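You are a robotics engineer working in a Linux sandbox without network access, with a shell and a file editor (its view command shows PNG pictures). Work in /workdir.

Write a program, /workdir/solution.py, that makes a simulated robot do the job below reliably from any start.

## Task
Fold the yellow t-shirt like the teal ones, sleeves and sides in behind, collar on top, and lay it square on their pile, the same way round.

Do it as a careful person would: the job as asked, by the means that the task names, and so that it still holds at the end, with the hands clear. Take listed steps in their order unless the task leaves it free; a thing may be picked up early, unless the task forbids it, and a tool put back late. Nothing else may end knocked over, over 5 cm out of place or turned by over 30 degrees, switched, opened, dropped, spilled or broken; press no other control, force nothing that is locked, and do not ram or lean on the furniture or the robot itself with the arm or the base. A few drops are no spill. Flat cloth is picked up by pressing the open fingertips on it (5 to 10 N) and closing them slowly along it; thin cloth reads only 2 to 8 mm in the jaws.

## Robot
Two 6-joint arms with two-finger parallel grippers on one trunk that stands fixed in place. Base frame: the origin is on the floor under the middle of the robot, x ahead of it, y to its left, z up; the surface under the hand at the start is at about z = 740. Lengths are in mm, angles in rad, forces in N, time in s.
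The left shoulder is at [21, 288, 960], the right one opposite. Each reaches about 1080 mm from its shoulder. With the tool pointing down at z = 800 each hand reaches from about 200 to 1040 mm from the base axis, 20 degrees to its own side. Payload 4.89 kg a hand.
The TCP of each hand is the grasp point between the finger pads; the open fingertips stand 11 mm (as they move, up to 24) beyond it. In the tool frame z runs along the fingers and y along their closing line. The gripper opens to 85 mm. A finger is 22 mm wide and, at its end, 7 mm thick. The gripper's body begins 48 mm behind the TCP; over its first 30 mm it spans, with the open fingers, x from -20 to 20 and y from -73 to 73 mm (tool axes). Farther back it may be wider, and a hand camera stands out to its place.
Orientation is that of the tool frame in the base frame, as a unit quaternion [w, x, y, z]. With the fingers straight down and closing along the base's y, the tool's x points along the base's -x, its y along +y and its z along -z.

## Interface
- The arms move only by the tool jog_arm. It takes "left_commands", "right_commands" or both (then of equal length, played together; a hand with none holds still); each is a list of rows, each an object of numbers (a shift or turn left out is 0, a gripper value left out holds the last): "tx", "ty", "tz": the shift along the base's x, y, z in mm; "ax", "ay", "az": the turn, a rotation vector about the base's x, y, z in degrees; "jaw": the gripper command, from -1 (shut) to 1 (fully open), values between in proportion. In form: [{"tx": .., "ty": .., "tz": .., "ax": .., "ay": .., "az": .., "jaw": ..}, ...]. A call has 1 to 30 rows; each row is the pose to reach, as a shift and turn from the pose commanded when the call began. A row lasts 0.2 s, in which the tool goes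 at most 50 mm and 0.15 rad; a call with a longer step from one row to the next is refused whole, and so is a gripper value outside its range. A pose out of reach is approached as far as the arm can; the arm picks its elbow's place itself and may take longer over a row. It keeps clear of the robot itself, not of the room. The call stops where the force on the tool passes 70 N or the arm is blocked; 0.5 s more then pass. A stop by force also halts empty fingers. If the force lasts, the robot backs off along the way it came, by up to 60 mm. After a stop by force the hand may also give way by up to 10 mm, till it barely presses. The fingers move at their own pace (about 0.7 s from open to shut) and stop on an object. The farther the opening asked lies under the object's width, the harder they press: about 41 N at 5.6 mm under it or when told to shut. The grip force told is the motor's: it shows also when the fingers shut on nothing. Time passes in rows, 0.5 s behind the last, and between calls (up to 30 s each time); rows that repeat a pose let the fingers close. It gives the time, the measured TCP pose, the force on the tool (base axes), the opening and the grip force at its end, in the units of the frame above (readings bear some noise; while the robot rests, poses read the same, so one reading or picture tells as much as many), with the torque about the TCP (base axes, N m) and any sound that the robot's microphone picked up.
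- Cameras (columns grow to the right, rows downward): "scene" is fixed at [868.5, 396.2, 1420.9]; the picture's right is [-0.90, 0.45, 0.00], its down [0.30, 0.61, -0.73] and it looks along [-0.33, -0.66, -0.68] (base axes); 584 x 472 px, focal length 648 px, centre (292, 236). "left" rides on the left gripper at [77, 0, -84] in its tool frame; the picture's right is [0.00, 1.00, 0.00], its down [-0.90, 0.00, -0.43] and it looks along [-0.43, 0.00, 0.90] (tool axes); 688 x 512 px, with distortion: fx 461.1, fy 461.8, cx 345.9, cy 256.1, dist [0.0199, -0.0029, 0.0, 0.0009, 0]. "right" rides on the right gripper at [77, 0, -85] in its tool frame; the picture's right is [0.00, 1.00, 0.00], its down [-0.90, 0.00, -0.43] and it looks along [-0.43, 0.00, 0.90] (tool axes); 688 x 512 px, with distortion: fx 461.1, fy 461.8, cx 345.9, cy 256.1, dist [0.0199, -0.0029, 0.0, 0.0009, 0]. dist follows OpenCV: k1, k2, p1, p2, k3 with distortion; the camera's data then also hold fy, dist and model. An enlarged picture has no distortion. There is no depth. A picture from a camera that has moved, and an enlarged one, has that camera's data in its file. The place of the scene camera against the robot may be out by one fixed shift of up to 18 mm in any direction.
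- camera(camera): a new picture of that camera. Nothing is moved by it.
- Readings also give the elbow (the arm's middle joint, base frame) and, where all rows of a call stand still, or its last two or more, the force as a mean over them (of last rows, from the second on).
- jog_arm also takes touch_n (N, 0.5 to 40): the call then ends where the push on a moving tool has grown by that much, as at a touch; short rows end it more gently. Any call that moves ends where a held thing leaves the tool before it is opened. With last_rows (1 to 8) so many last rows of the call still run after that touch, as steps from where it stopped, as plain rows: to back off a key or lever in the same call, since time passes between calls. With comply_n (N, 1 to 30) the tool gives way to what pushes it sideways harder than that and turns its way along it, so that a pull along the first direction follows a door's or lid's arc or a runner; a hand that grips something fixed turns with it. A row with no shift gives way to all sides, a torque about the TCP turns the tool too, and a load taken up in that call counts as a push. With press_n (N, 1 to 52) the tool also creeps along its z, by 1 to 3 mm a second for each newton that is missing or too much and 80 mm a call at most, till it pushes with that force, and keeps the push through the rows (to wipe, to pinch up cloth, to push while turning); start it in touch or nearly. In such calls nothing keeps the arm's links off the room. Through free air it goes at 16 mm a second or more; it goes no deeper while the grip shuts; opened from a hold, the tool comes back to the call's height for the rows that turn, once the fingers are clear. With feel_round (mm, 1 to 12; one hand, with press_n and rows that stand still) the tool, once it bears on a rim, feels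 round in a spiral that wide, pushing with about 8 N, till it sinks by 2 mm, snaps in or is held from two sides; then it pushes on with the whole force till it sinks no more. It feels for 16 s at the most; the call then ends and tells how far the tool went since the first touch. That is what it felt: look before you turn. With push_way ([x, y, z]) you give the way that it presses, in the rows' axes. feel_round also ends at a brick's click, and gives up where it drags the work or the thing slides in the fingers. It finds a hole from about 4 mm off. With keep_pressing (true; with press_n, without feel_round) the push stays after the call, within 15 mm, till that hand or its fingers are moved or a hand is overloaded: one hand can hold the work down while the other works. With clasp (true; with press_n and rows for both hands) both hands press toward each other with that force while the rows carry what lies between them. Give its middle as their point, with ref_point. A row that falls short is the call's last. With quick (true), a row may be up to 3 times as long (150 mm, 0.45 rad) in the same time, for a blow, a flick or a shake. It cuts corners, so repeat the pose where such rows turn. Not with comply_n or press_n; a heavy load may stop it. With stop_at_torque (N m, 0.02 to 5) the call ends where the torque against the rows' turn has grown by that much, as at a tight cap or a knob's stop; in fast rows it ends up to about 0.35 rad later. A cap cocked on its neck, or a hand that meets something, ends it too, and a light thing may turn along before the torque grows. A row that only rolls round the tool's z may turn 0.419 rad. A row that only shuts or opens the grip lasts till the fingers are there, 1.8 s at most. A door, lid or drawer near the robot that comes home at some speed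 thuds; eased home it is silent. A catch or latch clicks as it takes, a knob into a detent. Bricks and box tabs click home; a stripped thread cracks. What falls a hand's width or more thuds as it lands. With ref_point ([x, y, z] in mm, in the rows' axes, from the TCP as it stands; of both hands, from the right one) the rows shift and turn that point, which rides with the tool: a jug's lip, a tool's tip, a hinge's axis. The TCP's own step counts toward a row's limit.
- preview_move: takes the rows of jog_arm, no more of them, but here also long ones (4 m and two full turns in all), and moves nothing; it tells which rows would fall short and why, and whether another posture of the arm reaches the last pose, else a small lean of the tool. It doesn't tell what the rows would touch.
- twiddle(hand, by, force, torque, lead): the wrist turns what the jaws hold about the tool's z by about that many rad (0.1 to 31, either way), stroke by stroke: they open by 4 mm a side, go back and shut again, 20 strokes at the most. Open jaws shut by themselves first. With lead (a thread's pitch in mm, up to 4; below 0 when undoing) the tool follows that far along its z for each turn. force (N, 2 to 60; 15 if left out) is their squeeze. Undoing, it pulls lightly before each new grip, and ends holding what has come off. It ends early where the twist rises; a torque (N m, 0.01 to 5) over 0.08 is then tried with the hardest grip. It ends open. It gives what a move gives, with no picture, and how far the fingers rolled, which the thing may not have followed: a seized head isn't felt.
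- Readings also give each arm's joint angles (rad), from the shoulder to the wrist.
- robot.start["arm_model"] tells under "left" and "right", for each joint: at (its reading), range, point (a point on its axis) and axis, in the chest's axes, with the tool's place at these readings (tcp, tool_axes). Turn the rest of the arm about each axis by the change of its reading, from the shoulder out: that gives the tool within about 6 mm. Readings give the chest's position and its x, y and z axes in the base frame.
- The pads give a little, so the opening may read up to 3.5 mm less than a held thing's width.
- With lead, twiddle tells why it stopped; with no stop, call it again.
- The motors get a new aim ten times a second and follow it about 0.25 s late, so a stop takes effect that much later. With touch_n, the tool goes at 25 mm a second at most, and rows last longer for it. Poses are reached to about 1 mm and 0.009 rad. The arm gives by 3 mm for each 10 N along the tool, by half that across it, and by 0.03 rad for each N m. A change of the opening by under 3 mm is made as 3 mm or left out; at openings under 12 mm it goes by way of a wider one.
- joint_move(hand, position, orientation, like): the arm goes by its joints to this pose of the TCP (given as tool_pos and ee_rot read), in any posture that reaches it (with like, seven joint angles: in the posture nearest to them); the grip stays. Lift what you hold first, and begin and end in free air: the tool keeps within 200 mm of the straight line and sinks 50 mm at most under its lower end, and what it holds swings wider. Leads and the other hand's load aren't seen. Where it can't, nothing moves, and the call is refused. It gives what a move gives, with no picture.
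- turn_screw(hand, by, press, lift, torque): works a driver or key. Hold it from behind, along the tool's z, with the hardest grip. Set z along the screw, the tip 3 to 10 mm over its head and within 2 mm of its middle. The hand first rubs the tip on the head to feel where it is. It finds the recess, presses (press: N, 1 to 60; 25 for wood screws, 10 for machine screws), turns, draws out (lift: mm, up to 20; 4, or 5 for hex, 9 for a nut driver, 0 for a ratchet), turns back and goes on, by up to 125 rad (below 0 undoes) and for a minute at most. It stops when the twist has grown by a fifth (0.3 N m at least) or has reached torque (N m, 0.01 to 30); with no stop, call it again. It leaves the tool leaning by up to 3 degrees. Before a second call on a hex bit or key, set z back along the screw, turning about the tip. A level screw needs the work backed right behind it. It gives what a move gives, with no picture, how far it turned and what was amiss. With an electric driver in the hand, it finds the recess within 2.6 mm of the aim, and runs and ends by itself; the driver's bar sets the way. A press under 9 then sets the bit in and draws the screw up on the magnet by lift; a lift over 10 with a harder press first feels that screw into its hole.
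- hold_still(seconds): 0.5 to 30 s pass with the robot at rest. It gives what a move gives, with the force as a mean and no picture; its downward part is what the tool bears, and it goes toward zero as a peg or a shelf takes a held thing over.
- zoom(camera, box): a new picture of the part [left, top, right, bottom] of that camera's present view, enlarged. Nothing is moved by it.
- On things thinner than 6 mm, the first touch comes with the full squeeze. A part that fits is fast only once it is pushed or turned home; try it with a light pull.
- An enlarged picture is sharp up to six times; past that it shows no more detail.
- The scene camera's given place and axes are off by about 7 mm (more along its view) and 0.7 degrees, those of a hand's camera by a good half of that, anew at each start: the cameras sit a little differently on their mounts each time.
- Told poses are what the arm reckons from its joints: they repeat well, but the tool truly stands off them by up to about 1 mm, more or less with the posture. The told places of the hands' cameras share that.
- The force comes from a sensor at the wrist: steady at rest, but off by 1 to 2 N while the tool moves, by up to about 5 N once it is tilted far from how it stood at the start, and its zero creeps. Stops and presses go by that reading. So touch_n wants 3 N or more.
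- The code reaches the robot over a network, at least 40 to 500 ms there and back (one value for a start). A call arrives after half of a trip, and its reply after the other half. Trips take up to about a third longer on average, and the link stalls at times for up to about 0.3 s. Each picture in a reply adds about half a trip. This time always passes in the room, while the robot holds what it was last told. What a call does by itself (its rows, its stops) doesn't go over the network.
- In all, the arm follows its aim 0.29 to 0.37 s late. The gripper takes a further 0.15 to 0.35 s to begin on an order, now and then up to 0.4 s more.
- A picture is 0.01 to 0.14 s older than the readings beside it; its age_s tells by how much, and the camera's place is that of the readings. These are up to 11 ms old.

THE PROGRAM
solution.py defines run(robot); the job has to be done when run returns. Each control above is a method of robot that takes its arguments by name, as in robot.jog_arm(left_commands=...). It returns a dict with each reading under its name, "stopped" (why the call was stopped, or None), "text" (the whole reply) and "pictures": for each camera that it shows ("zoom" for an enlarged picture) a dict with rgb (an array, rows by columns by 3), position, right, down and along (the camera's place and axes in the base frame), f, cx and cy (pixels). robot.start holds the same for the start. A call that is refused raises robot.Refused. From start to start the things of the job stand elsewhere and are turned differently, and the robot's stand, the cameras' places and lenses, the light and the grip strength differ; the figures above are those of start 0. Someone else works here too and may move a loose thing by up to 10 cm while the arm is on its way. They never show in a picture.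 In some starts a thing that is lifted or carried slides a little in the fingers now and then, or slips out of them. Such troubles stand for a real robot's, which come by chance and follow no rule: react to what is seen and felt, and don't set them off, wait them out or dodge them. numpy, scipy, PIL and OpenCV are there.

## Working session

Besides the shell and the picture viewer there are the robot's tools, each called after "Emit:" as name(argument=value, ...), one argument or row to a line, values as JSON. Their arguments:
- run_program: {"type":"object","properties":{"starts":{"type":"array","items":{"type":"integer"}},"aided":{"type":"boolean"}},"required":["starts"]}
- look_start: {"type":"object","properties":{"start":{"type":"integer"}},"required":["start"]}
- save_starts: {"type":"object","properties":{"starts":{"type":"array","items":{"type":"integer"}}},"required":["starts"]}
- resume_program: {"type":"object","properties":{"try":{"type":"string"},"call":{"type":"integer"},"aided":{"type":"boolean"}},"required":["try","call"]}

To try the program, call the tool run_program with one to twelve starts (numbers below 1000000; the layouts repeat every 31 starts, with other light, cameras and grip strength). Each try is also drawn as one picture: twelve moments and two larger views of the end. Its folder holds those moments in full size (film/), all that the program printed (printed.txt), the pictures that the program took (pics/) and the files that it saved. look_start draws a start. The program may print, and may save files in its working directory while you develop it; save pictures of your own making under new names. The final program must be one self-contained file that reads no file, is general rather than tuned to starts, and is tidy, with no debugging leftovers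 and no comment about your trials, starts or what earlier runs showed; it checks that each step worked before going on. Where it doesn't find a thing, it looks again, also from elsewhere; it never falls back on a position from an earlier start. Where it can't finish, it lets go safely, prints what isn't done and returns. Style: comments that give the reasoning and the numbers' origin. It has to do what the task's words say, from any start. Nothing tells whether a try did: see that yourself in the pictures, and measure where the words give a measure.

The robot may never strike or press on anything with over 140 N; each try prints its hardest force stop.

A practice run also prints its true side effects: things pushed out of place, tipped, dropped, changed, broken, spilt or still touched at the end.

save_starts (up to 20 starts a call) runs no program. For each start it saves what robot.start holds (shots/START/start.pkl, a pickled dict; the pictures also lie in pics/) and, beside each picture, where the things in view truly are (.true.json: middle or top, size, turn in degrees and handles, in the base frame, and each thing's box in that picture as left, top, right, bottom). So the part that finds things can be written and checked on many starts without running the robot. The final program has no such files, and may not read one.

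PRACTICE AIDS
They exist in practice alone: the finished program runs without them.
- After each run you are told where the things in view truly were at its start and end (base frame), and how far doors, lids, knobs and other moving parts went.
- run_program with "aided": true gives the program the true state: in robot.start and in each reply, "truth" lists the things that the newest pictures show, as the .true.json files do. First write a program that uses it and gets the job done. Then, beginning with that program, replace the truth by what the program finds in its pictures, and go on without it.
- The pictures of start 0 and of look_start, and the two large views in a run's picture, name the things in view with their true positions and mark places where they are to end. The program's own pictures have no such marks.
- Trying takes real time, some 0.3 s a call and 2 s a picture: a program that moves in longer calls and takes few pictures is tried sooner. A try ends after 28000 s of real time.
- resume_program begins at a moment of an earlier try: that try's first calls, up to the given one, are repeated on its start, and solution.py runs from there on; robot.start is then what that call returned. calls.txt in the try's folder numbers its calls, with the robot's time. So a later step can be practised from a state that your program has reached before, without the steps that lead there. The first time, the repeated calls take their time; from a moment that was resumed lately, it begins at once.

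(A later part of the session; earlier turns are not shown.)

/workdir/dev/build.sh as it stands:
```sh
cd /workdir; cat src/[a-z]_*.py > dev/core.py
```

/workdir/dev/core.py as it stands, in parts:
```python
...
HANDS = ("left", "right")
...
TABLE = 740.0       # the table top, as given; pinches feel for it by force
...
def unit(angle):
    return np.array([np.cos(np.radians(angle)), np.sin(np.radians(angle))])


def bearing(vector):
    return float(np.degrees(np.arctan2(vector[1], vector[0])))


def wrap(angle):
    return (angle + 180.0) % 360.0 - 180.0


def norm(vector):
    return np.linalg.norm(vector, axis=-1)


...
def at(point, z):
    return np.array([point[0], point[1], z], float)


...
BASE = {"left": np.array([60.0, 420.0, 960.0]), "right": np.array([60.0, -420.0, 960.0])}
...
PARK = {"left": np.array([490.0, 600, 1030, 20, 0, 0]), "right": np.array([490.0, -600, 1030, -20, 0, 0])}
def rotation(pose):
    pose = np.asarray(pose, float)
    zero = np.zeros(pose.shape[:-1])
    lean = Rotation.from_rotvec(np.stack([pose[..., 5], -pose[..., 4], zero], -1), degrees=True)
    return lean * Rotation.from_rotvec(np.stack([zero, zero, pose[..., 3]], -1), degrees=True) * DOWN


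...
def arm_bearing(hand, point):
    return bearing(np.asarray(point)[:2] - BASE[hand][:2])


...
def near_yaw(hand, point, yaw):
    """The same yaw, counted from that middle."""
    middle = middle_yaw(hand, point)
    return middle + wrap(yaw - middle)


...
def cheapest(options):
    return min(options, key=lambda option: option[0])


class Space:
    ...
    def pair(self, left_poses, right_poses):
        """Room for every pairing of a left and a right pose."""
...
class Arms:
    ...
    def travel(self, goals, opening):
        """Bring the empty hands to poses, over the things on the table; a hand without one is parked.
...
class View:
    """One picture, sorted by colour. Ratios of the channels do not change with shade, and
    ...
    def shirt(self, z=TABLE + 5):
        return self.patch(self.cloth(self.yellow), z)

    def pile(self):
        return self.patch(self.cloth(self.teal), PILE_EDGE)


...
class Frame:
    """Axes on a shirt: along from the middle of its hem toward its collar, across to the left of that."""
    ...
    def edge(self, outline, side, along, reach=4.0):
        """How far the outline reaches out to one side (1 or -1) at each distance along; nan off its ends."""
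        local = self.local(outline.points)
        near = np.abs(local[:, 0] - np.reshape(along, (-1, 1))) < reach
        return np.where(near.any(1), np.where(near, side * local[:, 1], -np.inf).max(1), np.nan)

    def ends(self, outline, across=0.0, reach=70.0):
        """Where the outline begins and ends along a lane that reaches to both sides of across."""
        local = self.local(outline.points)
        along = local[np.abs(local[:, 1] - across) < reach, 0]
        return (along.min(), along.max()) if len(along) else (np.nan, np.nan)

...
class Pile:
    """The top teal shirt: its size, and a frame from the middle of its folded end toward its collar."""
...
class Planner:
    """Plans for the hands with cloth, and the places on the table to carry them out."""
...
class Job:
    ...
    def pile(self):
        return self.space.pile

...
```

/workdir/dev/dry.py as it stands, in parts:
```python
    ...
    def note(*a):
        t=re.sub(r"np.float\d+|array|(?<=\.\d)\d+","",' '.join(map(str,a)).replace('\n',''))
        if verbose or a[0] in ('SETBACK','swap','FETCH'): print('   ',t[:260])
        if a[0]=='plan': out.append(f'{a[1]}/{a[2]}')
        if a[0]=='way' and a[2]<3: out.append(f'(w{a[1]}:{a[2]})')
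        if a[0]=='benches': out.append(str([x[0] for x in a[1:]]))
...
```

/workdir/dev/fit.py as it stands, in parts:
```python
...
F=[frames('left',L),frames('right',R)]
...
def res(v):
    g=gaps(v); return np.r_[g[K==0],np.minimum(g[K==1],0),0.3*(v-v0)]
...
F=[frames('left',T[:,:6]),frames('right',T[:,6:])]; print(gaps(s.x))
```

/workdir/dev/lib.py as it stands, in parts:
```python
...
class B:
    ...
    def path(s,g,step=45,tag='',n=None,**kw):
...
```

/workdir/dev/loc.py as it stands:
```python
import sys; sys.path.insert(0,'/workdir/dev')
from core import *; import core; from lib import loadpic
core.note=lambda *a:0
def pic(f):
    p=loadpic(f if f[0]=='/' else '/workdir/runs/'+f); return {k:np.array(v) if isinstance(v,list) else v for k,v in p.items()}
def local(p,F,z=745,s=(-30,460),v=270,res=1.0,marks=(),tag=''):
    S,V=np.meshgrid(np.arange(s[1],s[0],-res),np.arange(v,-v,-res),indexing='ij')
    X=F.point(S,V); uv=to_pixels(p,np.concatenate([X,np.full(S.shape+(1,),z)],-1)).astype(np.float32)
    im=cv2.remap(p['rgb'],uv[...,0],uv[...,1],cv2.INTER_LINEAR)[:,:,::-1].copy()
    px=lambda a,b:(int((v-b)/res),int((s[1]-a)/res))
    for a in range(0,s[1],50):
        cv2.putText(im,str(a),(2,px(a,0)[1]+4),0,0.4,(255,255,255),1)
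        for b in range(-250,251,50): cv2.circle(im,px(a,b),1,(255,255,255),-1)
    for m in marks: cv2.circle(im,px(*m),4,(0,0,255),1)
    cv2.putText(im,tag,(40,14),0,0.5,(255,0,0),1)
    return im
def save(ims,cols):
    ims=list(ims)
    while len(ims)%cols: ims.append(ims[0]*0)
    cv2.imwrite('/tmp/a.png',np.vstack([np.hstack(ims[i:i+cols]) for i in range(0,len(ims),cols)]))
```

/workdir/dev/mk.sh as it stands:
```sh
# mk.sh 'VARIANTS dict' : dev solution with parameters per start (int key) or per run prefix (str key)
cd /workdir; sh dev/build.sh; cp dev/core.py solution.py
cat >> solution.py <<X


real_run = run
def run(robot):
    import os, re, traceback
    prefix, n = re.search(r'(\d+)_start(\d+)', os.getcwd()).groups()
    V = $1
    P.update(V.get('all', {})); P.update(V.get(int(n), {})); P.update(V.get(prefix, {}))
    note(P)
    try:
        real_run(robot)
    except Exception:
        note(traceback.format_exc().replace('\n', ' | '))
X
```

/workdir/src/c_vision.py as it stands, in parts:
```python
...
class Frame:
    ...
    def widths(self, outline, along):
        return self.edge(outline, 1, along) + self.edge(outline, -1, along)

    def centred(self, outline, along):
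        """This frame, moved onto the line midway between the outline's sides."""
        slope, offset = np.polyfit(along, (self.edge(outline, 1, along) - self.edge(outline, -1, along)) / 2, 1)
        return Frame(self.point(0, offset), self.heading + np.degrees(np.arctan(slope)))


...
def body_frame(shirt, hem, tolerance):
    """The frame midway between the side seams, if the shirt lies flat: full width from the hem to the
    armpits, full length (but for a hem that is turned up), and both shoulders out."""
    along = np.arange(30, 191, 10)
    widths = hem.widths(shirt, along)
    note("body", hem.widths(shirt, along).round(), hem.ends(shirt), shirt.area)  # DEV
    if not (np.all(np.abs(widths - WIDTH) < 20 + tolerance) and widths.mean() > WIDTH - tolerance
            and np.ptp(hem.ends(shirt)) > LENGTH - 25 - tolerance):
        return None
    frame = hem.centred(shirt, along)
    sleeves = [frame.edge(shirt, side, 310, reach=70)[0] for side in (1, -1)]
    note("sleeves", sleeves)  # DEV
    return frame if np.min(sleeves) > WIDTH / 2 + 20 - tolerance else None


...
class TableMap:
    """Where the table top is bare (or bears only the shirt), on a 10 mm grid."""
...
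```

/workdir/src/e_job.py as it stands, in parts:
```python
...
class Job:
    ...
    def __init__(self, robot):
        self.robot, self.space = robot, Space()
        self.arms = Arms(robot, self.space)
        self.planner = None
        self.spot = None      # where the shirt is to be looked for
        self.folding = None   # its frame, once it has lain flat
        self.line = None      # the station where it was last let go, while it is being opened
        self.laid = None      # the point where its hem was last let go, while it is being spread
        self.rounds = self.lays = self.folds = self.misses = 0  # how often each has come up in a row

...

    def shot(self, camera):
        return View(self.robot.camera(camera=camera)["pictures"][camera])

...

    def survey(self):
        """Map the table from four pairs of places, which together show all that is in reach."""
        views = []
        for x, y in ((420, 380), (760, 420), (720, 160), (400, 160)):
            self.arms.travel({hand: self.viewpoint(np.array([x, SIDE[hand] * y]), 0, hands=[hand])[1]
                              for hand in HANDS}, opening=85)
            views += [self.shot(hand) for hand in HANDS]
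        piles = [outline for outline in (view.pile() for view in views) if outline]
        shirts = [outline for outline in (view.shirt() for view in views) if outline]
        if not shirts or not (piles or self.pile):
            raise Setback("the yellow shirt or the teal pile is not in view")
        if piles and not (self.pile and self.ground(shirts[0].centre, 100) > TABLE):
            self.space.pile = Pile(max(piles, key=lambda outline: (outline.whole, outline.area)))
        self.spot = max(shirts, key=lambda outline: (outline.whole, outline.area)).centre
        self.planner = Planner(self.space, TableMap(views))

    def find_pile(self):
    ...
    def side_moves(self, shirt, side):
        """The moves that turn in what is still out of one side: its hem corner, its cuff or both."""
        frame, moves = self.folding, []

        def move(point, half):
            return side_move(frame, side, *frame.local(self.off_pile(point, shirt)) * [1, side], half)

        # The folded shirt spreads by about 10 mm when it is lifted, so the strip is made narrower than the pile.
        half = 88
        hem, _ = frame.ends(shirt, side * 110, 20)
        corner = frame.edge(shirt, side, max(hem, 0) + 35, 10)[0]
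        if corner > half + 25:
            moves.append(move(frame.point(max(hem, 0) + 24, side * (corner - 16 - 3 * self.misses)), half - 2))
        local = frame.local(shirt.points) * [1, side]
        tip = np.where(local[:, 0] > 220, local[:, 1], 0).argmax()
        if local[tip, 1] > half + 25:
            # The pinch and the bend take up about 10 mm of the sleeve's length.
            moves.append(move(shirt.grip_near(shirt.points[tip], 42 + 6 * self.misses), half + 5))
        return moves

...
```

View /tmp/a.png

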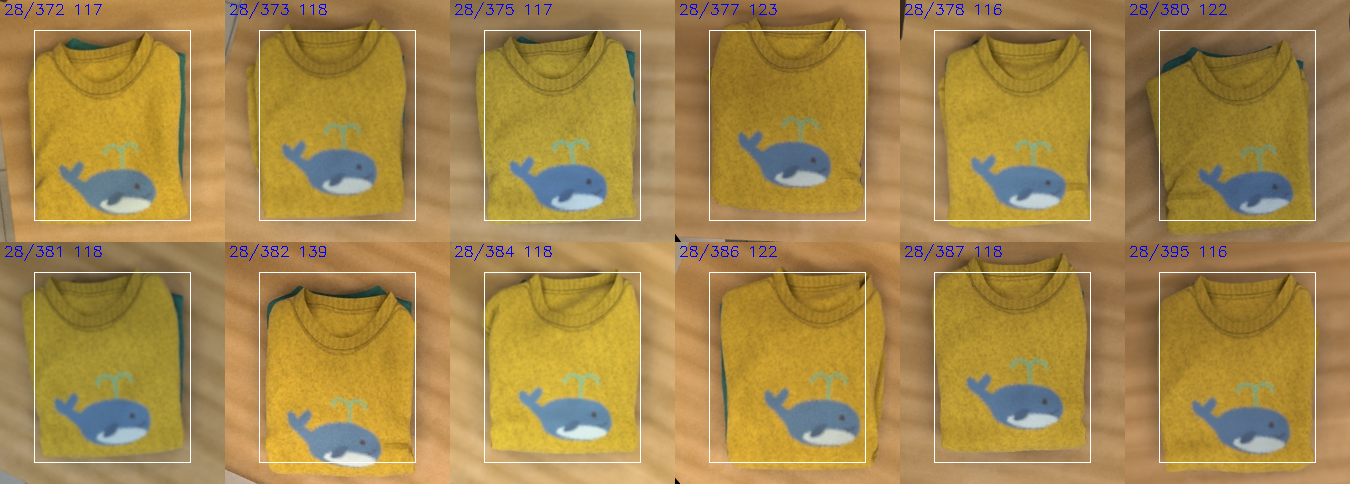

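```bash
cd /workdir && cat > dev/ce.py <<'E'
import sys,glob,re,os; sys.path.insert(0,'/workdir/dev')
from loc import *; from data import PILE
for g in sys.argv[1].split():
  for r in sorted(glob.glob('/workdir/runs/'+g)):
    n=int(r.split('start')[-1].split('_')[0]); x,y,a=PILE[n%31]; c=np.array([x,y]); F=Frame(c,a+90); E={'left':[],'right':[]}
    fs=sorted(glob.glob(r+'/pics/*t.png'))
    for f in fs[2:-1]:
        p=pic(f); o=View(p).pile()
        if not o or not o.whole or o.area<30000: continue
        P_=Pile(o); yaw=bearing(p['right'])+90; E[f.split('_')[-1][:-4]].append(Frame([0,0],yaw).local(P_.centre-c))
    t=open(r+'/log.txt').read(); m=re.search(r'RESULT \[ *([-\d.]+) +([-\d.]+)',t); pm=re.findall(r'\npile \[ *([-\d.]+) +([-\d.]+) *\] ([-\d.]+)',t)
    if not m: continue
    pm=np.array(pm[-1],float)
    print(n,'near',m[1],'pile err',F.local(pm[:2]).round(1),round(wrap(pm[2]-a-90),1),fs[-3].split('_')[-1][0],fs[-2].split('_')[-1][0],{h[0]:(np.mean(v,0).round(1).tolist(),np.std(v,0).round(1).tolist(),len(v)) for h,v in E.items() if v})
E
python dev/ce.py "028* 023*"
```

```text
372 near -8. pile err [-0.9 -0.2] 0.1 r l {'l': ([1.0, 0.6], [0.8, 0.2], 3)}
373 near 2. pile err [-2.9  6. ] 0.8 r l {'l': ([6.6, -1.8], [0.1, 0.3], 2)}
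375 near -6. pile err [-0.5  1.3] 0.4 r l {'l': ([0.8, -1.1], [0.2, 0.2], 2)}
377 near 2. pile err [ 2.  -2.6] 0.7 r l {'l': ([-4.2, -1.2], [0.9, 1.1], 2), 'r': ([3.8, 7.2], [0.0, 0.0], 1)}
378 near -12. pile err [-2.3 -5.4] 0.8 r l {'l': ([2.4, 6.6], [0.1, 1.3], 2)}
380 near -11. pile err [-10.    5.3] 1.2 r l {'l': ([10.8, -5.4], [0.5, 0.9], 2)}
381 near 2. pile err [-0.4  1.1] 0.6 r l {'l': ([2.6, -1.1], [1.4, 0.8], 2)}
382 near -12. pile err [-8.3 -0.6] 0.0 r l {'l': ([3.0, 6.9], [0.9, 0.7], 3)}
384 near 4. pile err [ 0.5 -0.5] 0.0 r r {'l': ([-0.5, -2.7], [0.0, 0.0], 1), 'r': ([-0.1, 1.8], [0.1, 1.2], 2)}
386 near -3. pile err [-6.8 -6.8] 0.4 r l {'l': ([-2.6, 10.8], [1.4, 2.1], 3)}
387 near 5. pile err [4.1 1.9] 0.4 r l {'l': ([-3.5, -2.4], [0.4, 0.1], 2)}
395 near -9. pile err [-5.5  3.1] 0.4 r l {'l': ([5.3, 0.1], [0.7, 0.7], 3), 'r': ([6.7, 1.2], [0.0, 0.0], 1)}
343 near -6. pile err [-0.1  3.3] 0.8 r l {'l': ([0.8, -3.8], [1.3, 2.0], 4)}
345 near -10. pile err [2.4 2.3] -0.3 r l {'l': ([-2.9, -3.4], [1.0, 0.4], 3)}
346 near -6. pile err [-5.2  3.8] 0.0 r l {'l': ([5.6, 1.7], [0.6, 0.3], 2), 'r': ([-0.0, -1.5], [0.0, 0.0], 1)}
348 near -5. pile err [-0.9 -0.2] 0.6 r l {'l': ([0.4, 0.6], [0.4, 0.9], 3)}
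352 near -11. pile err [-2.5  1.4] 1.2 r l {'l': ([2.7, -1.6], [0.1, 0.5], 2)}
354 near -16. pile err [-7.  -2.5] -0.2 r l {'l': ([5.6, 6.2], [0.3, 1.0], 2)}
358 near -14. pile err [ 0.9 -2.9] 0.5 r l {'l': ([-2.5, 1.4], [0.4, 0.6], 4)}
360 near -4. pile err [-1.2  7.2] 0.8 r r {'r': ([-3.7, -5.3], [1.4, 0.1], 2)}
364 near -15. pile err [-3.2  1.8] 0.6 r l {'l': ([3.4, -1.6], [0.7, 1.6], 3)}
365 near -3. pile err [-3.2  0.1] -0.3 r l {'l': ([3.0, 1.4], [0.3, 0.3], 4)}
369 near -10. pile err [-4.9  2.2] 0.3 r l {'l': ([4.4, 1.9], [0.8, 1.1], 2)}
```

```bash
cd /workdir && cat dev/st2.py; python dev/st2.py 028 "[386,381,372,378]"
```

```text
import sys,glob,re,os; sys.path.insert(0,'/workdir/dev')
from loc import *; from data import PILE
# st2.py PREFIX starts [res]: flat shirt, the folds and the result, in the shirt's frame (last folding of the run)
res=float(sys.argv[3]) if len(sys.argv)>3 else 1.9
rows=[]
for n in eval(sys.argv[2]):
    r=sorted(glob.glob(f'/workdir/runs/{sys.argv[1]}*_start{n}'))[-1]; log=open(r+'/log.txt').read()
    m=re.findall(r'^frame \[ *([-\d.]+) +([-\d.]+) *\] ([-\d.]+)',log,re.M)
    if not m: continue
    F=Frame([float(m[-1][0]),float(m[-1][1])],float(m[-1][2])); x,y,a=PILE[n%31]; c=np.array([x,y])
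    seq=[]
    for f in sorted(glob.glob(r+'/pics/*t.png'))[10:]:
        p=pic(f)
        if p['position'][2]<1100: continue
        sh=View(p).shirt()
        if not sh or not (sh.whole or sh.area>110000): continue
        on=norm(sh.centre-c)<110
        if seq and seq[-1][0]==on and abs(seq[-1][1]-sh.area)<3000: seq.pop()
        seq.append((on,sh.area,p,os.path.basename(f)[:3]))
    ims=[local(p,Frame(c-215*unit(a+90),a+90) if on else F,z=792 if on else 745,s=(-45,455),v=260 if k==0 else 200 if k==1 else 130,res=res,tag=f'{n} {t}') for k,(on,_,p,t) in enumerate(seq[-5:])]
    rows.append(np.hstack(ims))
w=max(r.shape[1] for r in rows); save([np.pad(r,((0,0),(0,w-r.shape[1]),(0,0))) for r in rows],2)
```

View /tmp/a.png

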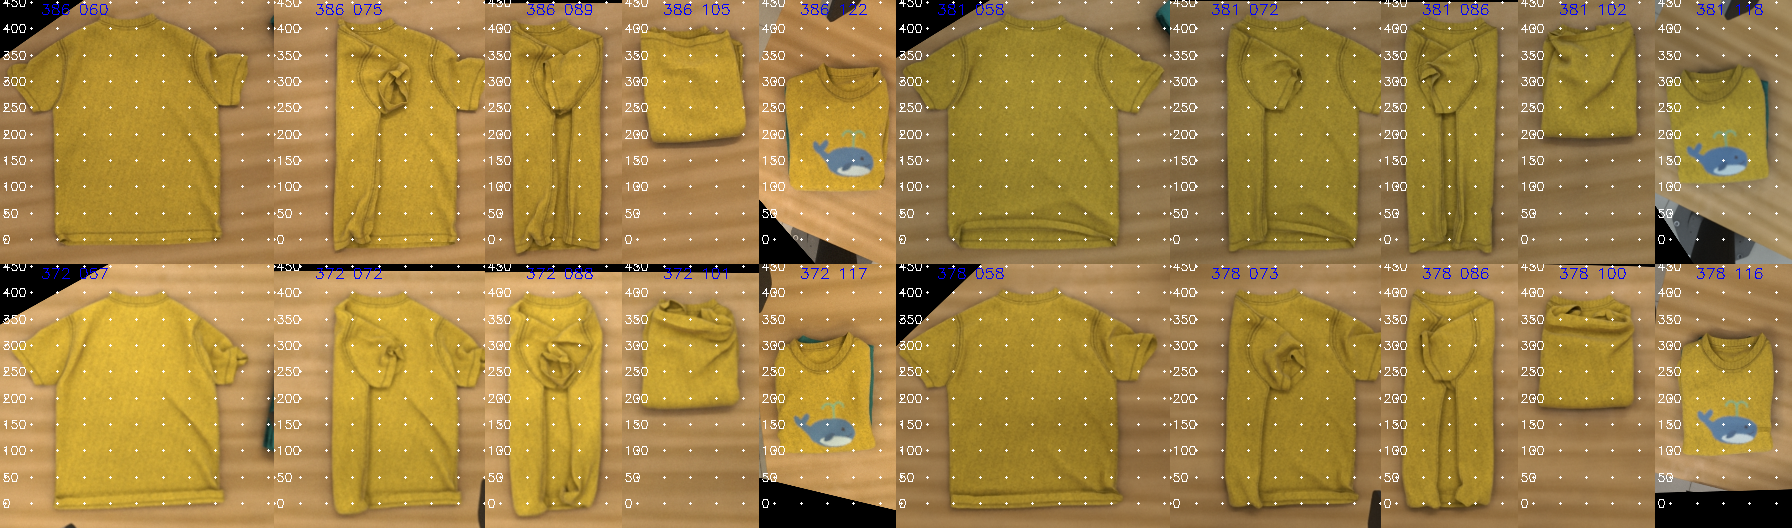

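```bash
cd /workdir && cat > dev/col.py <<'E'
import sys,glob,re,os; sys.path.insert(0,'/workdir/dev')
from loc import *; from data import PILE
R=[]
for g in sys.argv[1].split():
  for r in sorted(glob.glob('/workdir/runs/'+g)):
    n=int(r.split('start')[-1]); log=open(r+'/log.txt').read()
    m=re.findall(r'^frame \[ *([-\d.]+) +([-\d.]+) *\] ([-\d.]+)',log,re.M); res=re.findall(r'RESULT \[ *([-\d.]+) +([-\d.]+) *\] (\[\[.*?\]\]).*collar (\S+)',log)
    if len(m)!=1 or len(res)!=1 or res[0][3]=='None': continue
    F=Frame([float(m[0][0]),float(m[0][1])],float(m[0][2])); e=np.array(eval(res[0][2])); col=float(res[0][3]); mid=np.median((e[0]-e[1])/2); midtop=((e[0]-e[1])/2)[-3:].mean()
    flat=one=strip=None
    for f in sorted(glob.glob(r+'/pics/*t.png'))[10:]:
        p=pic(f); sh=View(p).shirt()
        if not sh or p['position'][2]<1100: continue
        b,t=F.ends(sh)
        if not (abs(b+10)<45 and abs(t-410)<40): continue
        w=F.edge(sh,1,120)[0],F.edge(sh,-1,120)[0]
        if min(w)>135: flat=sh
        elif max(w)>135: one=sh
        else: strip=sh
    if not (flat and one and strip): continue
    t=F.ends(flat)[1]; c=[((F.edge(flat,1,t-d,2)-F.edge(flat,-1,t-d,2))/2)[0] for d in (12,20,30)]
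    al=np.linspace(250,340,6); s=[F.edge(strip,k,al).mean() for k in (1,-1)]; h=[F.edge(strip,k,np.linspace(50,150,5)).mean() for k in (1,-1)]; o=F.edge(one,1,al).mean()
    R.append([*c,o,*s,*h,-(col-mid),-(col-midtop),-(midtop-mid)]); print(os.path.basename(r)[1:].replace('_start',' '),np.round(R[-1]))
R=np.array(R); np.save('/tmp/col.npy',R); print('mean',R.mean(0).round(1),'\nstd',R.std(0).round(1))
for k in (0,1,2): 
    x=R[:,k]-(R[:,4]-R[:,5])/2; print(k,np.corrcoef(R[:,k],R[:,8])[0,1].round(2),np.corrcoef(x,R[:,8])[0,1].round(2),np.polyfit(R[:,k],R[:,8],1).round(2),np.polyfit(x,R[:,8],1).round(2))
E
python dev/col.py "021* 022* 023* 028*"
```

```text
22 319 [-2.  4. 10. 94. 91. 92. 88. 86.  3.  4. -1.]
22 320 [ 6.  7.  8. 80. 78. 91. 76. 87.  7.  9. -2.]
22 323 [19. 19. 13. 83. 81. 90. 78. 91.  4.  2.  2.]
22 326 [-1. -1. -0. 80. 80. 90. 76. 94. -6. -5. -0.]
22 328 [-2. -2. -2. 91. 92. 87. 89. 87.  4.  4.  0.]
22 334 [ 7.  7.  7. 85. 82. 87. 79. 84. -4. -2. -2.]
22 339 [  3.   2.   1.  82.  78. 100.  75.  88.  10.  13.  -3.]
23 343 [-3.  2.  7. 85. 78. 92. 81. 98.  7.  7. -0.]
23 345 [-11.  -2.   3.  90.  89.  92.  86.  85. -16. -15.  -2.]
23 346 [-2.  3.  7. 91. 90. 89. 80. 92. -1.  0. -1.]
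23 348 [ 1.  4.  5. 94. 92. 84. 89. 86.  6.  6. -0.]
23 352 [-0. -1. -2. 90. 83. 87. 84. 88.  5.  7. -3.]
23 354 [  8.   7.   8.  96.  92.  91.  89. 104.   8.   6.   2.]
23 358 [  1.   1.   3.  88.  83.  90.  78. 103.  -8.  -9.   0.]
23 360 [ 8. 10. 11. 79. 74. 88. 61. 91. 16. 16.  1.]
23 364 [ -3.   1.   7.  76.  74. 105.  75. 102.   4.   2.   2.]
23 365 [ 13.   9.   8.  88.  87.  93.  84.  95. -11.  -8.  -4.]
23 369 [ 8.  8.  8. 84. 83. 86. 81. 84. 15. 12.  3.]
28 372 [-1.  1.  5. 86. 85. 90. 84. 87. -3. -2. -1.]
28 373 [-1.  5.  7. 84. 80. 86. 76. 85.  3.  2.  1.]
28 375 [-3. -2. -2. 86. 83. 93. 82. 92. -3.  1. -4.]
28 377 [ 2.  5.  4. 94. 83. 90. 80. 95. 10.  9.  2.]
28 378 [ 4.  3.  3. 88. 83. 83. 89. 83. 12. 13. -1.]
28 380 [ 10.   9.   6.  78.  76. 102.  78. 100.   9.  14.  -5.]
28 381 [  1.   2.   2.  92.  87.  89.  83.  82. -16. -10.  -5.]
28 382 [-7. -9. -9. 84. 82. 88. 78. 88.  3.  0.  3.]
28 384 [14. 13. 11. 86. 86. 87. 82. 88. 10. 12. -2.]
28 386 [14. 13. 11. 82. 81. 89. 77. 89. 26. 27. -0.]
28 387 [ 4.  2.  3. 80. 79. 95. 76. 93.  9. 11. -2.]
28 395 [ 1. -1.  1. 82. 78. 95. 70. 93.  7.  5.  2.]
mean [ 3.   4.   4.8 86.  83.1 90.7 80.2 90.6  3.7  4.4 -0.7] 
std [6.5 5.5 4.7 5.2 5.2 4.9 6.  5.9 9.2 8.6 2.2]
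0 0.44 0.45 [0.61 1.91] [0.52 0.22]
1 0.4 0.42 [0.66 1.09] [ 0.54 -0.53]
2 0.3 0.34 [0.58 0.9 ] [ 0.48 -0.39]
```

```bash
cd /workdir && cat > dev/sub.py <<'E'
def sub(p,pairs):
    s=open('/workdir/src/'+p).read()
    for a,b in pairs:
        assert s.count(a)==1,(p,a,s.count(a))
        s=s.replace(a,b)
    open('/workdir/src/'+p,'w').write(s)
E
cd dev && python - <<'E'
from sub import sub
s=open('/workdir/src/e_job.py').read()
a=s[s.index('    def shot(self, camera):'):s.index('    def survey(self):')]
sub('e_job.py',[(a,'''    def shot(self, hand):
        picture = dict(self.robot.camera(camera=hand)["pictures"][hand])
        picture["position"] = picture["position"] - self.skews.get(hand, np.zeros(2)) @ [picture["right"], picture["down"]]
        return View(picture)

    def viewpoint(self, point, yaw=None, height=580.0, hands=HANDS, rolls=(0,)):
        """The hand that shows a point from most nearly above, the other arm parked, and its pose for each
        roll about the line of sight."""
        options = []
        for hand in hands:
            yaws = [arm_bearing(hand, point)] if yaw is None else [near_yaw(hand, point, yaw + turn) for turn in (0, -20, 20)]
            poses, costs = [], []
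            for (k, heading), rise, slant in itertools.product(enumerate(yaws), (0, -40, -80), range(-8, 41, 6)):
                camera = at(point - (height + rise) * np.tan(np.radians(slant)) * unit(heading), TABLE + height + rise)
                for roll in rolls:
                    # The camera sits 77 mm to the side of the fingers and 108 mm behind their tips,
                    # and looks 25.5 degrees across them. The point is put 5 degrees over the
                    # picture's middle, away from the fingers.
                    pose = np.r_[0, 0, 0, heading + roll, slant * unit(heading) + (5 - 25.5) * unit(heading + roll)]
                    pose[:3] = camera - rotation(pose).apply([77, 0, -108])
                    poses.append(pose)
                costs.append(abs(slant) - 0.15 * rise + 6 * (k > 0) + norm(point - BASE[hand][:2]) / 100)
            poses = np.array(poses)
            room = self.space.pair(*(poses if h == hand else PARK[h][None] for h in HANDS)).reshape(len(costs), -1)
            costs = np.array(costs) + 5 * np.maximum(10 - room.min(1), 0)
            options.append((costs.min(), hand, poses.reshape(len(costs), -1, 6)[costs.argmin()]))
        return cheapest(options)[1:]

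    def look_from(self, hand, pose):
        self.arms.travel({hand: pose}, opening=85)
        return self.shot(hand)

    def look(self, point, yaw=None, height=580.0):
        hand, (pose,) = self.viewpoint(point, yaw, height)
        return self.look_from(hand, pose)

    def align_camera(self, hand):
        """A camera sits a little off its told place and axes, which shifts all that it shows by up to 10 mm. Turned
        half round on the spot, it shifts the shirt as far the other way. A third picture shows that the shirt stayed put."""
        _, poses = self.viewpoint(self.spot, hands=[hand], rolls=(-90, 90, -90))
        shirts = [self.look_from(hand, pose).shirt() for pose in poses]
        if all(shirts):
            first, turned, again = (shirt.centre for shirt in shirts)
            self.spot, picture = again, shirts[0].view.picture
            note("align", hand, first - again, (first - turned) / 2, [s.whole for s in shirts], poses[0].round())  # DEV
            if all(shirt.whole for shirt in shirts) and norm(first - again) < 3 and norm(first - turned) < 35:
                self.skews[hand] = np.array([picture["right"], picture["down"]]) @ at(first - turned, 0) / 2

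'''),
('''hands=[hand])[1]
''','''hands=[hand])[1][0]
'''),
('''        self.planner = Planner(self.space, TableMap(views))
''','''        for hand in HANDS * 2:
            if hand not in self.skews:
                self.align_camera(hand)
        self.planner = Planner(self.space, TableMap(views))
'''),
('''        self.planner = None
        self.spot = None ''','''        self.planner = None
        self.skews = {}       # how far each hand's camera is out, to the right and down in its picture
        self.spot = None '''),
('''        # The folded shirt spreads by about 10 mm when it is lifted, so the strip is made narrower than the pile.
        half = 88
''','''        # The folded shirt spreads by about 10 mm when it is lifted, so the strip is made narrower than the pile.
        # The side that is turned in first creeps 3 mm inward, the other as far outward.
        half = 88 + 3 * side
'''),
])
sub('c_vision.py',[('''    """The frame midway between the side seams, if''','''    """The frame midway between the side seams and through the collar, if'''),
('''    frame = hem.centred(shirt, along)
    sleeves''','''    # The collar is 130 mm wide and stands 20 mm over the shoulders; anything wider up there is a sleeve.
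    neck = hem.ends(shirt)[1] - 14
    frame = hem.centred(shirt, np.r_[along, neck] if hem.widths(shirt, neck)[0] < 190 else along)
    note("neck", hem.widths(shirt, neck), frame.heading - hem.centred(shirt, along).heading)  # DEV
    sleeves''')])
E
grep -n -A3 "def body_frame" ../src/c_vision.py; sh build.sh; cd /tmp; (OMP_NUM_THREADS=1 python /workdir/dev/dry.py "[0,2,5,6,11,15,23]" "{}" > /tmp/d1.txt 2>&1 &) ; OMP_NUM_THREADS=1 python /workdir/dev/dry.py "[26,28,12,20,10,30,4]" "{}" > /tmp/d2.txt 2>&1; sleep 15; cut -c1-250 /tmp/d1.txt /tmp/d2.txt
```

```text
196:def body_frame(shirt, hem, tolerance):
197-    """The frame midway between the side seams and through the collar, if the shirt lies flat: full width from the hem to the
198-    armpits, full length (but for a hem that is turned up), and both shoulders out."""
199-    along = np.arange(30, 191, 10)
0 worst 2 robot s 183 cpu 49 [] [38, 40, 60, 90] 82/14 22/10 [ 820. -140.] 180.0 22/8 (w12:2) 7/11 11/19 30/41
2 worst 0 robot s 186 cpu 66 [] [66, 71, 79, 82] 53/8 5/14 [720.  40.] 230.0 0/16 11/24 16/18 31/16
5 worst -3 robot s 189 cpu 71 [] [149, 164, 166, 189] 94/14 230/9 [720.  40.] 260.0 8/13 11/17 122/20 36/15
6 worst 7 robot s 178 cpu 70 [] [107, 107, 107, 110] 74/17 0/46 [700. -40.] 180.0 0/24 0/24 0/28 206/10
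11 worst 7 robot s 183 cpu 64 [] [51, 54, 68, 80] 66/11 23/14 [ 780. -180.] 180.0 25/17 3/14 29/20 10/21
15 worst 9 robot s 185 cpu 66 [] [87, 89, 93, 93] 147/14 0/46 [740. -40.] 180.0 0/21 0/24 0/28 160/9
23 worst 7 robot s 186 cpu 72 [] [96, 97, 100, 101] 51/10 54/19 [ 760. -300.] 160.0 2/14 0/24 117/16 24/20
26 worst -4 robot s 199 cpu 44 [] [452, 539, 604, 1104] 134/-2 102/17 [860. 120.] 240.0 108/18 41/19 147/12 46/9
28 worst -2 robot s 195 cpu 73 [] [246, 262, 265, 267] 51/10 25/17 [ 740. -240.] 190.0 97/14 38/12 72/16 0/41
12 worst 9 robot s 187 cpu 70 [] [177, 184, 219, 224] 79/11 202/10 [740.   0.] 250.0 52/14 30/24 118/17 22/12
20 worst 6 robot s 178 cpu 69 [] [40, 44, 51, 53] 37/17 18/21 [ 780. -220.] 170.0 0/24 0/24 25/11 30/34
10 worst 11 robot s 184 cpu 68 [] [26, 39, 40, 46] 58/8 16/24 [ 780. -200.] 170.0 0/24 0/24 26/12 23/14
30 worst 8 robot s 175 cpu 68 [] [29, 35, 35, 37] 62/19 13/12 [ 780. -180.] 170.0 0/24 0/24 0/24 45/26
4 worst 8 robot s 180 cpu 73 [] [38, 39, 43, 44] 64/14 8/15 [ 720. -220.] 160.0 0/24 0/24 0/27 48/12
```

```bash
cd /workdir/dev && python - <<'E'
from sub import sub
sub('c_vision.py',[('''    """The frame midway between the side seams and through the collar, if the shirt lies flat: full width from the hem to the
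    armpits, full length (but for a hem that is turned up), and both shoulders out."""''','''    """The frame midway between the side seams and through the collar, if the shirt lies flat: full width from
    the hem to the armpits, full length (but for a hem that is turned up), and both shoulders out."""''')])
E
cd .. && sh dev/mk.sh "{'all':dict(steps=24)}" && python -c "import solution"
```

```text
(no output)
```

Emit:
run_program(
  starts=[374,388,390,392,393,394,397,398,399,400,401,402],
  aided=true,
)

```text
start 374: the program ran to its end; ended at 303 s after 111 calls; force stops 0; side effects: none; picture: runs/029_start374/film.png
truly, at the start (base frame, mm): yellow t-shirt middle [746.0, -135.0, 772.0], its own corners (two of the hem, then the upper outer ends) [[824.0, -122.0, 741.0], [753.0, -138.0, 741.0], [687.0, -41.0, 741.0], [808.0, -206.0, 741.0]], the middle of its top edge [660.0, -120.0, 745.0], 20% lying open; folded teal t-shirt middle [383.0, 160.0, 771.0], turned -89.0 degrees; folded teal t-shirt middle [390.0, 161.0, 750.0], turned -90.0 degrees
truly, at the end (base frame, mm): yellow t-shirt middle [378.0, 162.0, 797.0], its own corners (two of the hem, then the upper outer ends) [[450.0, 196.0, 794.0], [451.0, 129.0, 787.0], [396.0, 192.0, 806.0], [401.0, 122.0, 804.0]], the middle of its top edge [499.0, 183.0, 782.0], 28% lying open; folded teal t-shirt middle [383.0, 160.0, 771.0], turned -89.0 degrees; folded teal t-shirt middle [390.0, 161.0, 750.0], turned -90.0 degrees
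The shirt lies folded on the pile.

start 388: the program ran to its end; ended at 302 s after 113 calls; force stops 0; side effects: none; picture: runs/029_start388/film.png
truly, at the start (base frame, mm): yellow t-shirt middle [739.0, 19.0, 772.0], its own corners (two of the hem, then the upper outer ends) [[818.0, 27.0, 741.0], [746.0, 15.0, 741.0], [686.0, 115.0, 741.0], [798.0, -56.0, 741.0]], the middle of its top edge [655.0, 37.0, 745.0], 20% lying open
truly, at the end (base frame, mm): yellow t-shirt middle [319.0, 215.0, 797.0], its own corners (two of the hem, then the upper outer ends) [[426.0, 254.0, 784.0], [408.0, 183.0, 783.0], [331.0, 249.0, 799.0], [351.0, 159.0, 800.0]], the middle of its top edge [433.0, 230.0, 783.0], 26% lying open; folded teal t-shirt middle [332.0, 213.0, 771.0], turned -89.0 degrees
The shirt lies folded on the pile.

start 390: the program ran to its end; ended at 522 s after 199 calls; force stops 0; side effects: none; picture: runs/029_start390/film.png
truly, at the start (base frame, mm): yellow t-shirt middle [735.0, 312.0, 772.0], its own corners (two of the hem, then the upper outer ends) [[813.0, 328.0, 741.0], [743.0, 310.0, 741.0], [672.0, 403.0, 741.0], [801.0, 244.0, 741.0]], the middle of its top edge [649.0, 323.0, 745.0], 20% lying open; folded teal t-shirt middle [507.0, 480.0, 771.0], turned -103.0 degrees; folded teal t-shirt middle [512.0, 475.0, 750.0], turned -104.0 degrees
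truly, at the end (base frame, mm): yellow t-shirt middle [500.0, 483.0, 799.0], its own corners (two of the hem, then the upper outer ends) [[582.0, 509.0, 786.0], [558.0, 443.0, 783.0], [549.0, 456.0, 806.0], [519.0, 487.0, 794.0]], the middle of its top edge [623.0, 467.0, 784.0], 28% lying open; folded teal t-shirt middle [506.0, 480.0, 771.0], turned -103.0 degrees
Folding it anew: its size differs from the pile's
The shirt lies folded on the pile.

start 392: the program ran to its end; ended at 1014 s after 354 calls; force stops 0; side effects: none; picture: runs/029_start392/film.png
truly, at the start (base frame, mm): yellow t-shirt middle [646.0, -56.0, 772.0], its own corners (two of the hem, then the upper outer ends) [[720.0, -84.0, 741.0], [650.0, -62.0, 741.0], [640.0, 54.0, 741.0], [665.0, -149.0, 741.0]], the middle of its top edge [578.0, -2.0, 745.0], 20% lying open; folded teal t-shirt middle [398.0, 193.0, 771.0], turned -82.0 degrees; folded teal t-shirt middle [406.0, 200.0, 750.0], turned -83.0 degrees
truly, at the end (base frame, mm): yellow t-shirt middle [380.0, 193.0, 797.0], its own corners (two of the hem, then the upper outer ends) [[462.0, 260.0, 783.0], [465.0, 156.0, 783.0], [408.0, 194.0, 814.0], [407.0, 177.0, 791.0]], the middle of its top edge [494.0, 230.0, 783.0], 27% lying open; folded teal t-shirt middle [398.0, 193.0, 771.0], turned -81.0 degrees; folded teal t-shirt middle [406.0, 200.0, 750.0], turned -83.0 degrees
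Folding it anew: its collar is not in the middle
Not done: the shirt is not on the pile

start 393: the program ran to its end; ended at 285 s after 113 calls; force stops 0; side effects: none; picture: runs/029_start393/film.png
truly, at the start (base frame, mm): yellow t-shirt middle [750.0, 409.0, 772.0], its own corners (two of the hem, then the upper outer ends) [[827.0, 389.0, 741.0], [756.0, 404.0, 741.0], [733.0, 518.0, 741.0], [779.0, 319.0, 741.0]], the middle of its top edge [677.0, 456.0, 745.0], 21% lying open; folded teal t-shirt middle [411.0, 508.0, 771.0], turned -69.0 degrees; folded teal t-shirt middle [418.0, 511.0, 750.0], turned -70.0 degrees
truly, at the end (base frame, mm): yellow t-shirt middle [405.0, 506.0, 794.0], its own corners (two of the hem, then the upper outer ends) [[465.0, 592.0, 798.0], [500.0, 511.0, 794.0], [411.0, 551.0, 802.0], [453.0, 486.0, 797.0]], the middle of its top edge [511.0, 539.0, 783.0], 28% lying open; folded teal t-shirt middle [411.0, 508.0, 771.0], turned -69.0 degrees; folded teal t-shirt middle [418.0, 511.0, 750.0], turned -70.0 degrees
The shirt lies folded on the pile.

start 394: the program ran to its end; ended at 300 s after 114 calls; force stops 0; side effects: none; picture: runs/029_start394/film.png
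truly, at the start (base frame, mm): yellow t-shirt middle [841.0, -112.0, 772.0], its own corners (two of the hem, then the upper outer ends) [[918.0, -132.0, 741.0], [847.0, -117.0, 741.0], [825.0, -3.0, 741.0], [870.0, -202.0, 741.0]], the middle of its top edge [768.0, -65.0, 745.0], 20% lying open; folded teal t-shirt middle [558.0, 110.0, 771.0], turned -81.0 degrees; folded teal t-shirt middle [566.0, 118.0, 750.0], turned -82.0 degrees
truly, at the end (base frame, mm): yellow t-shirt middle [548.0, 109.0, 796.0], its own corners (two of the hem, then the upper outer ends) [[634.0, 166.0, 805.0], [614.0, 101.0, 804.0], [567.0, 119.0, 792.0], [598.0, 67.0, 794.0]], the middle of its top edge [660.0, 133.0, 785.0], 25% lying open; folded teal t-shirt middle [558.0, 110.0, 771.0], turned -81.0 degrees; folded teal t-shirt middle [566.0, 118.0, 750.0], turned -82.0 degrees
The shirt lies folded on the pile.

start 397: the program ran to its end; ended at 287 s after 113 calls; force stops 0; side effects: none; picture: runs/029_start397/film.png
truly, at the start (base frame, mm): yellow t-shirt middle [777.0, 29.0, 772.0], its own corners (two of the hem, then the upper outer ends) [[852.0, 55.0, 741.0], [784.0, 28.0, 741.0], [702.0, 110.0, 741.0], [851.0, -30.0, 741.0]], the middle of its top edge [690.0, 28.0, 745.0], 21% lying open; folded teal t-shirt middle [484.0, 227.0, 771.0], turned -93.0 degrees; folded teal t-shirt middle [491.0, 226.0, 750.0], turned -94.0 degrees
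truly, at the end (base frame, mm): yellow t-shirt middle [469.0, 230.0, 796.0], its own corners (two of the hem, then the upper outer ends) [[566.0, 257.0, 787.0], [563.0, 187.0, 783.0], [489.0, 263.0, 805.0], [488.0, 188.0, 800.0]], the middle of its top edge [589.0, 223.0, 783.0], 27% lying open; folded teal t-shirt middle [484.0, 227.0, 771.0], turned -93.0 degrees; folded teal t-shirt middle [491.0, 226.0, 750.0], turned -94.0 degrees
The shirt lies folded on the pile.

start 398: the program ran to its end; ended at 326 s after 111 calls; force stops 0; side effects: none; picture: runs/029_start398/film.png
truly, at the start (base frame, mm): yellow t-shirt middle [811.0, 177.0, 772.0], its own corners (two of the hem, then the upper outer ends) [[866.0, 234.0, 741.0], [818.0, 179.0, 741.0], [708.0, 215.0, 741.0], [904.0, 158.0, 741.0]], the middle of its top edge [734.0, 136.0, 745.0], 20% lying open; folded teal t-shirt middle [537.0, 125.0, 771.0], turned -57.0 degrees; folded teal t-shirt middle [544.0, 125.0, 750.0], turned -59.0 degrees
truly, at the end (base frame, mm): yellow t-shirt middle [530.0, 126.0, 796.0], its own corners (two of the hem, then the upper outer ends) [[564.0, 205.0, 785.0], [648.0, 121.0, 787.0], [537.0, 160.0, 801.0], [575.0, 114.0, 803.0]], the middle of its top edge [630.0, 179.0, 783.0], 28% lying open; folded teal t-shirt middle [537.0, 125.0, 771.0], turned -57.0 degrees; folded teal t-shirt middle [544.0, 125.0, 750.0], turned -59.0 degrees
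The shirt lies folded on the pile.

start 399: the program ran to its end; ended at 828 s after 310 calls; force stops 0; side effects: none; picture: runs/029_start399/film.png
truly, at the start (base frame, mm): yellow t-shirt middle [713.0, 157.0, 772.0], its own corners (two of the hem, then the upper outer ends) [[792.0, 152.0, 741.0], [719.0, 153.0, 741.0], [676.0, 262.0, 741.0], [757.0, 74.0, 741.0]], the middle of its top edge [633.0, 191.0, 745.0], 21% lying open; folded teal t-shirt middle [373.0, 345.0, 771.0], turned -84.0 degrees; folded teal t-shirt middle [382.0, 351.0, 750.0], turned -85.0 degrees
truly, at the end (base frame, mm): yellow t-shirt middle [557.0, -14.0, 748.0], its own corners (two of the hem, then the upper outer ends) [[344.0, -141.0, 742.0], [357.0, 21.0, 742.0], [666.0, 107.0, 751.0], [542.0, 131.0, 745.0]], the middle of its top edge [753.0, 0.0, 755.0], 52% lying open
Folding it anew: something sticks out
Setback: a move fell short: out of reach
Setback: a move fell short: out of reach
Setback: a move fell short: out of reach
Setback: a move fell short: out of reach
Setback: a pinch took too little cloth
Folding it anew: something sticks out; its collar is not in the middle
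Not done: the shirt is not on the pile

start 400: the program ran to its end; ended at 323 s after 114 calls; force stops 0; side effects: none; picture: runs/029_start400/film.png
truly, at the start (base frame, mm): yellow t-shirt middle [714.0, -160.0, 772.0], its own corners (two of the hem, then the upper outer ends) [[792.0, -145.0, 741.0], [721.0, -163.0, 741.0], [652.0, -69.0, 741.0], [779.0, -229.0, 741.0]], the middle of its top edge [628.0, -149.0, 745.0], 20% lying open; folded teal t-shirt middle [477.0, 38.0, 771.0], turned -101.0 degrees; folded teal t-shirt middle [483.0, 32.0, 750.0], turned -102.0 degrees
truly, at the end (base frame, mm): yellow t-shirt middle [469.0, 40.0, 799.0], its own corners (two of the hem, then the upper outer ends) [[573.0, 60.0, 786.0], [521.0, -31.0, 783.0], [510.0, 72.0, 814.0], [486.0, 6.0, 810.0]], the middle of its top edge [587.0, 25.0, 783.0], 26% lying open; folded teal t-shirt middle [477.0, 38.0, 771.0], turned -101.0 degrees; folded teal t-shirt middle [483.0, 32.0, 750.0], turned -102.0 degrees
The shirt lies folded on the pile.

start 401: the program ran to its end; ended at 313 s after 113 calls; force stops 0; side effects: none; picture: runs/029_start401/film.png
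truly, at the start (base frame, mm): yellow t-shirt middle [731.0, -1.0, 772.0], its own corners (two of the hem, then the upper outer ends) [[805.0, 28.0, 741.0], [739.0, -3.0, 741.0], [653.0, 77.0, 741.0], [807.0, -57.0, 741.0]], the middle of its top edge [644.0, -6.0, 745.0], 20% lying open; sample bouquet middle [875.0, -695.0, 851.0], turned -90.0 degrees
truly, at the end (base frame, mm): yellow t-shirt middle [350.0, 212.0, 797.0], its own corners (two of the hem, then the upper outer ends) [[424.0, 250.0, 791.0], [432.0, 179.0, 783.0], [357.0, 258.0, 809.0], [375.0, 184.0, 802.0]], the middle of its top edge [465.0, 231.0, 783.0], 27% lying open; folded teal t-shirt middle [360.0, 211.0, 771.0], turned -81.0 degrees
The shirt lies folded on the pile.

start 402: the program ran to its end; ended at 289 s after 116 calls; force stops 0; side effects: none; picture: runs/029_start402/film.png
truly, at the start (base frame, mm): yellow t-shirt middle [747.0, -3.0, 772.0], its own corners (two of the hem, then the upper outer ends) [[825.0, 12.0, 741.0], [754.0, -5.0, 741.0], [686.0, 89.0, 741.0], [811.0, -72.0, 741.0]], the middle of its top edge [661.0, 9.0, 745.0], 21% lying open
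truly, at the end (base frame, mm): yellow t-shirt middle [400.0, 300.0, 795.0], its own corners (two of the hem, then the upper outer ends) [[485.0, 328.0, 797.0], [473.0, 278.0, 800.0], [425.0, 333.0, 805.0], [440.0, 259.0, 791.0]], the middle of its top edge [519.0, 309.0, 783.0], 27% lying open; folded teal t-shirt middle [412.0, 297.0, 771.0], turned -88.0 degrees
The shirt lies folded on the pile.
```

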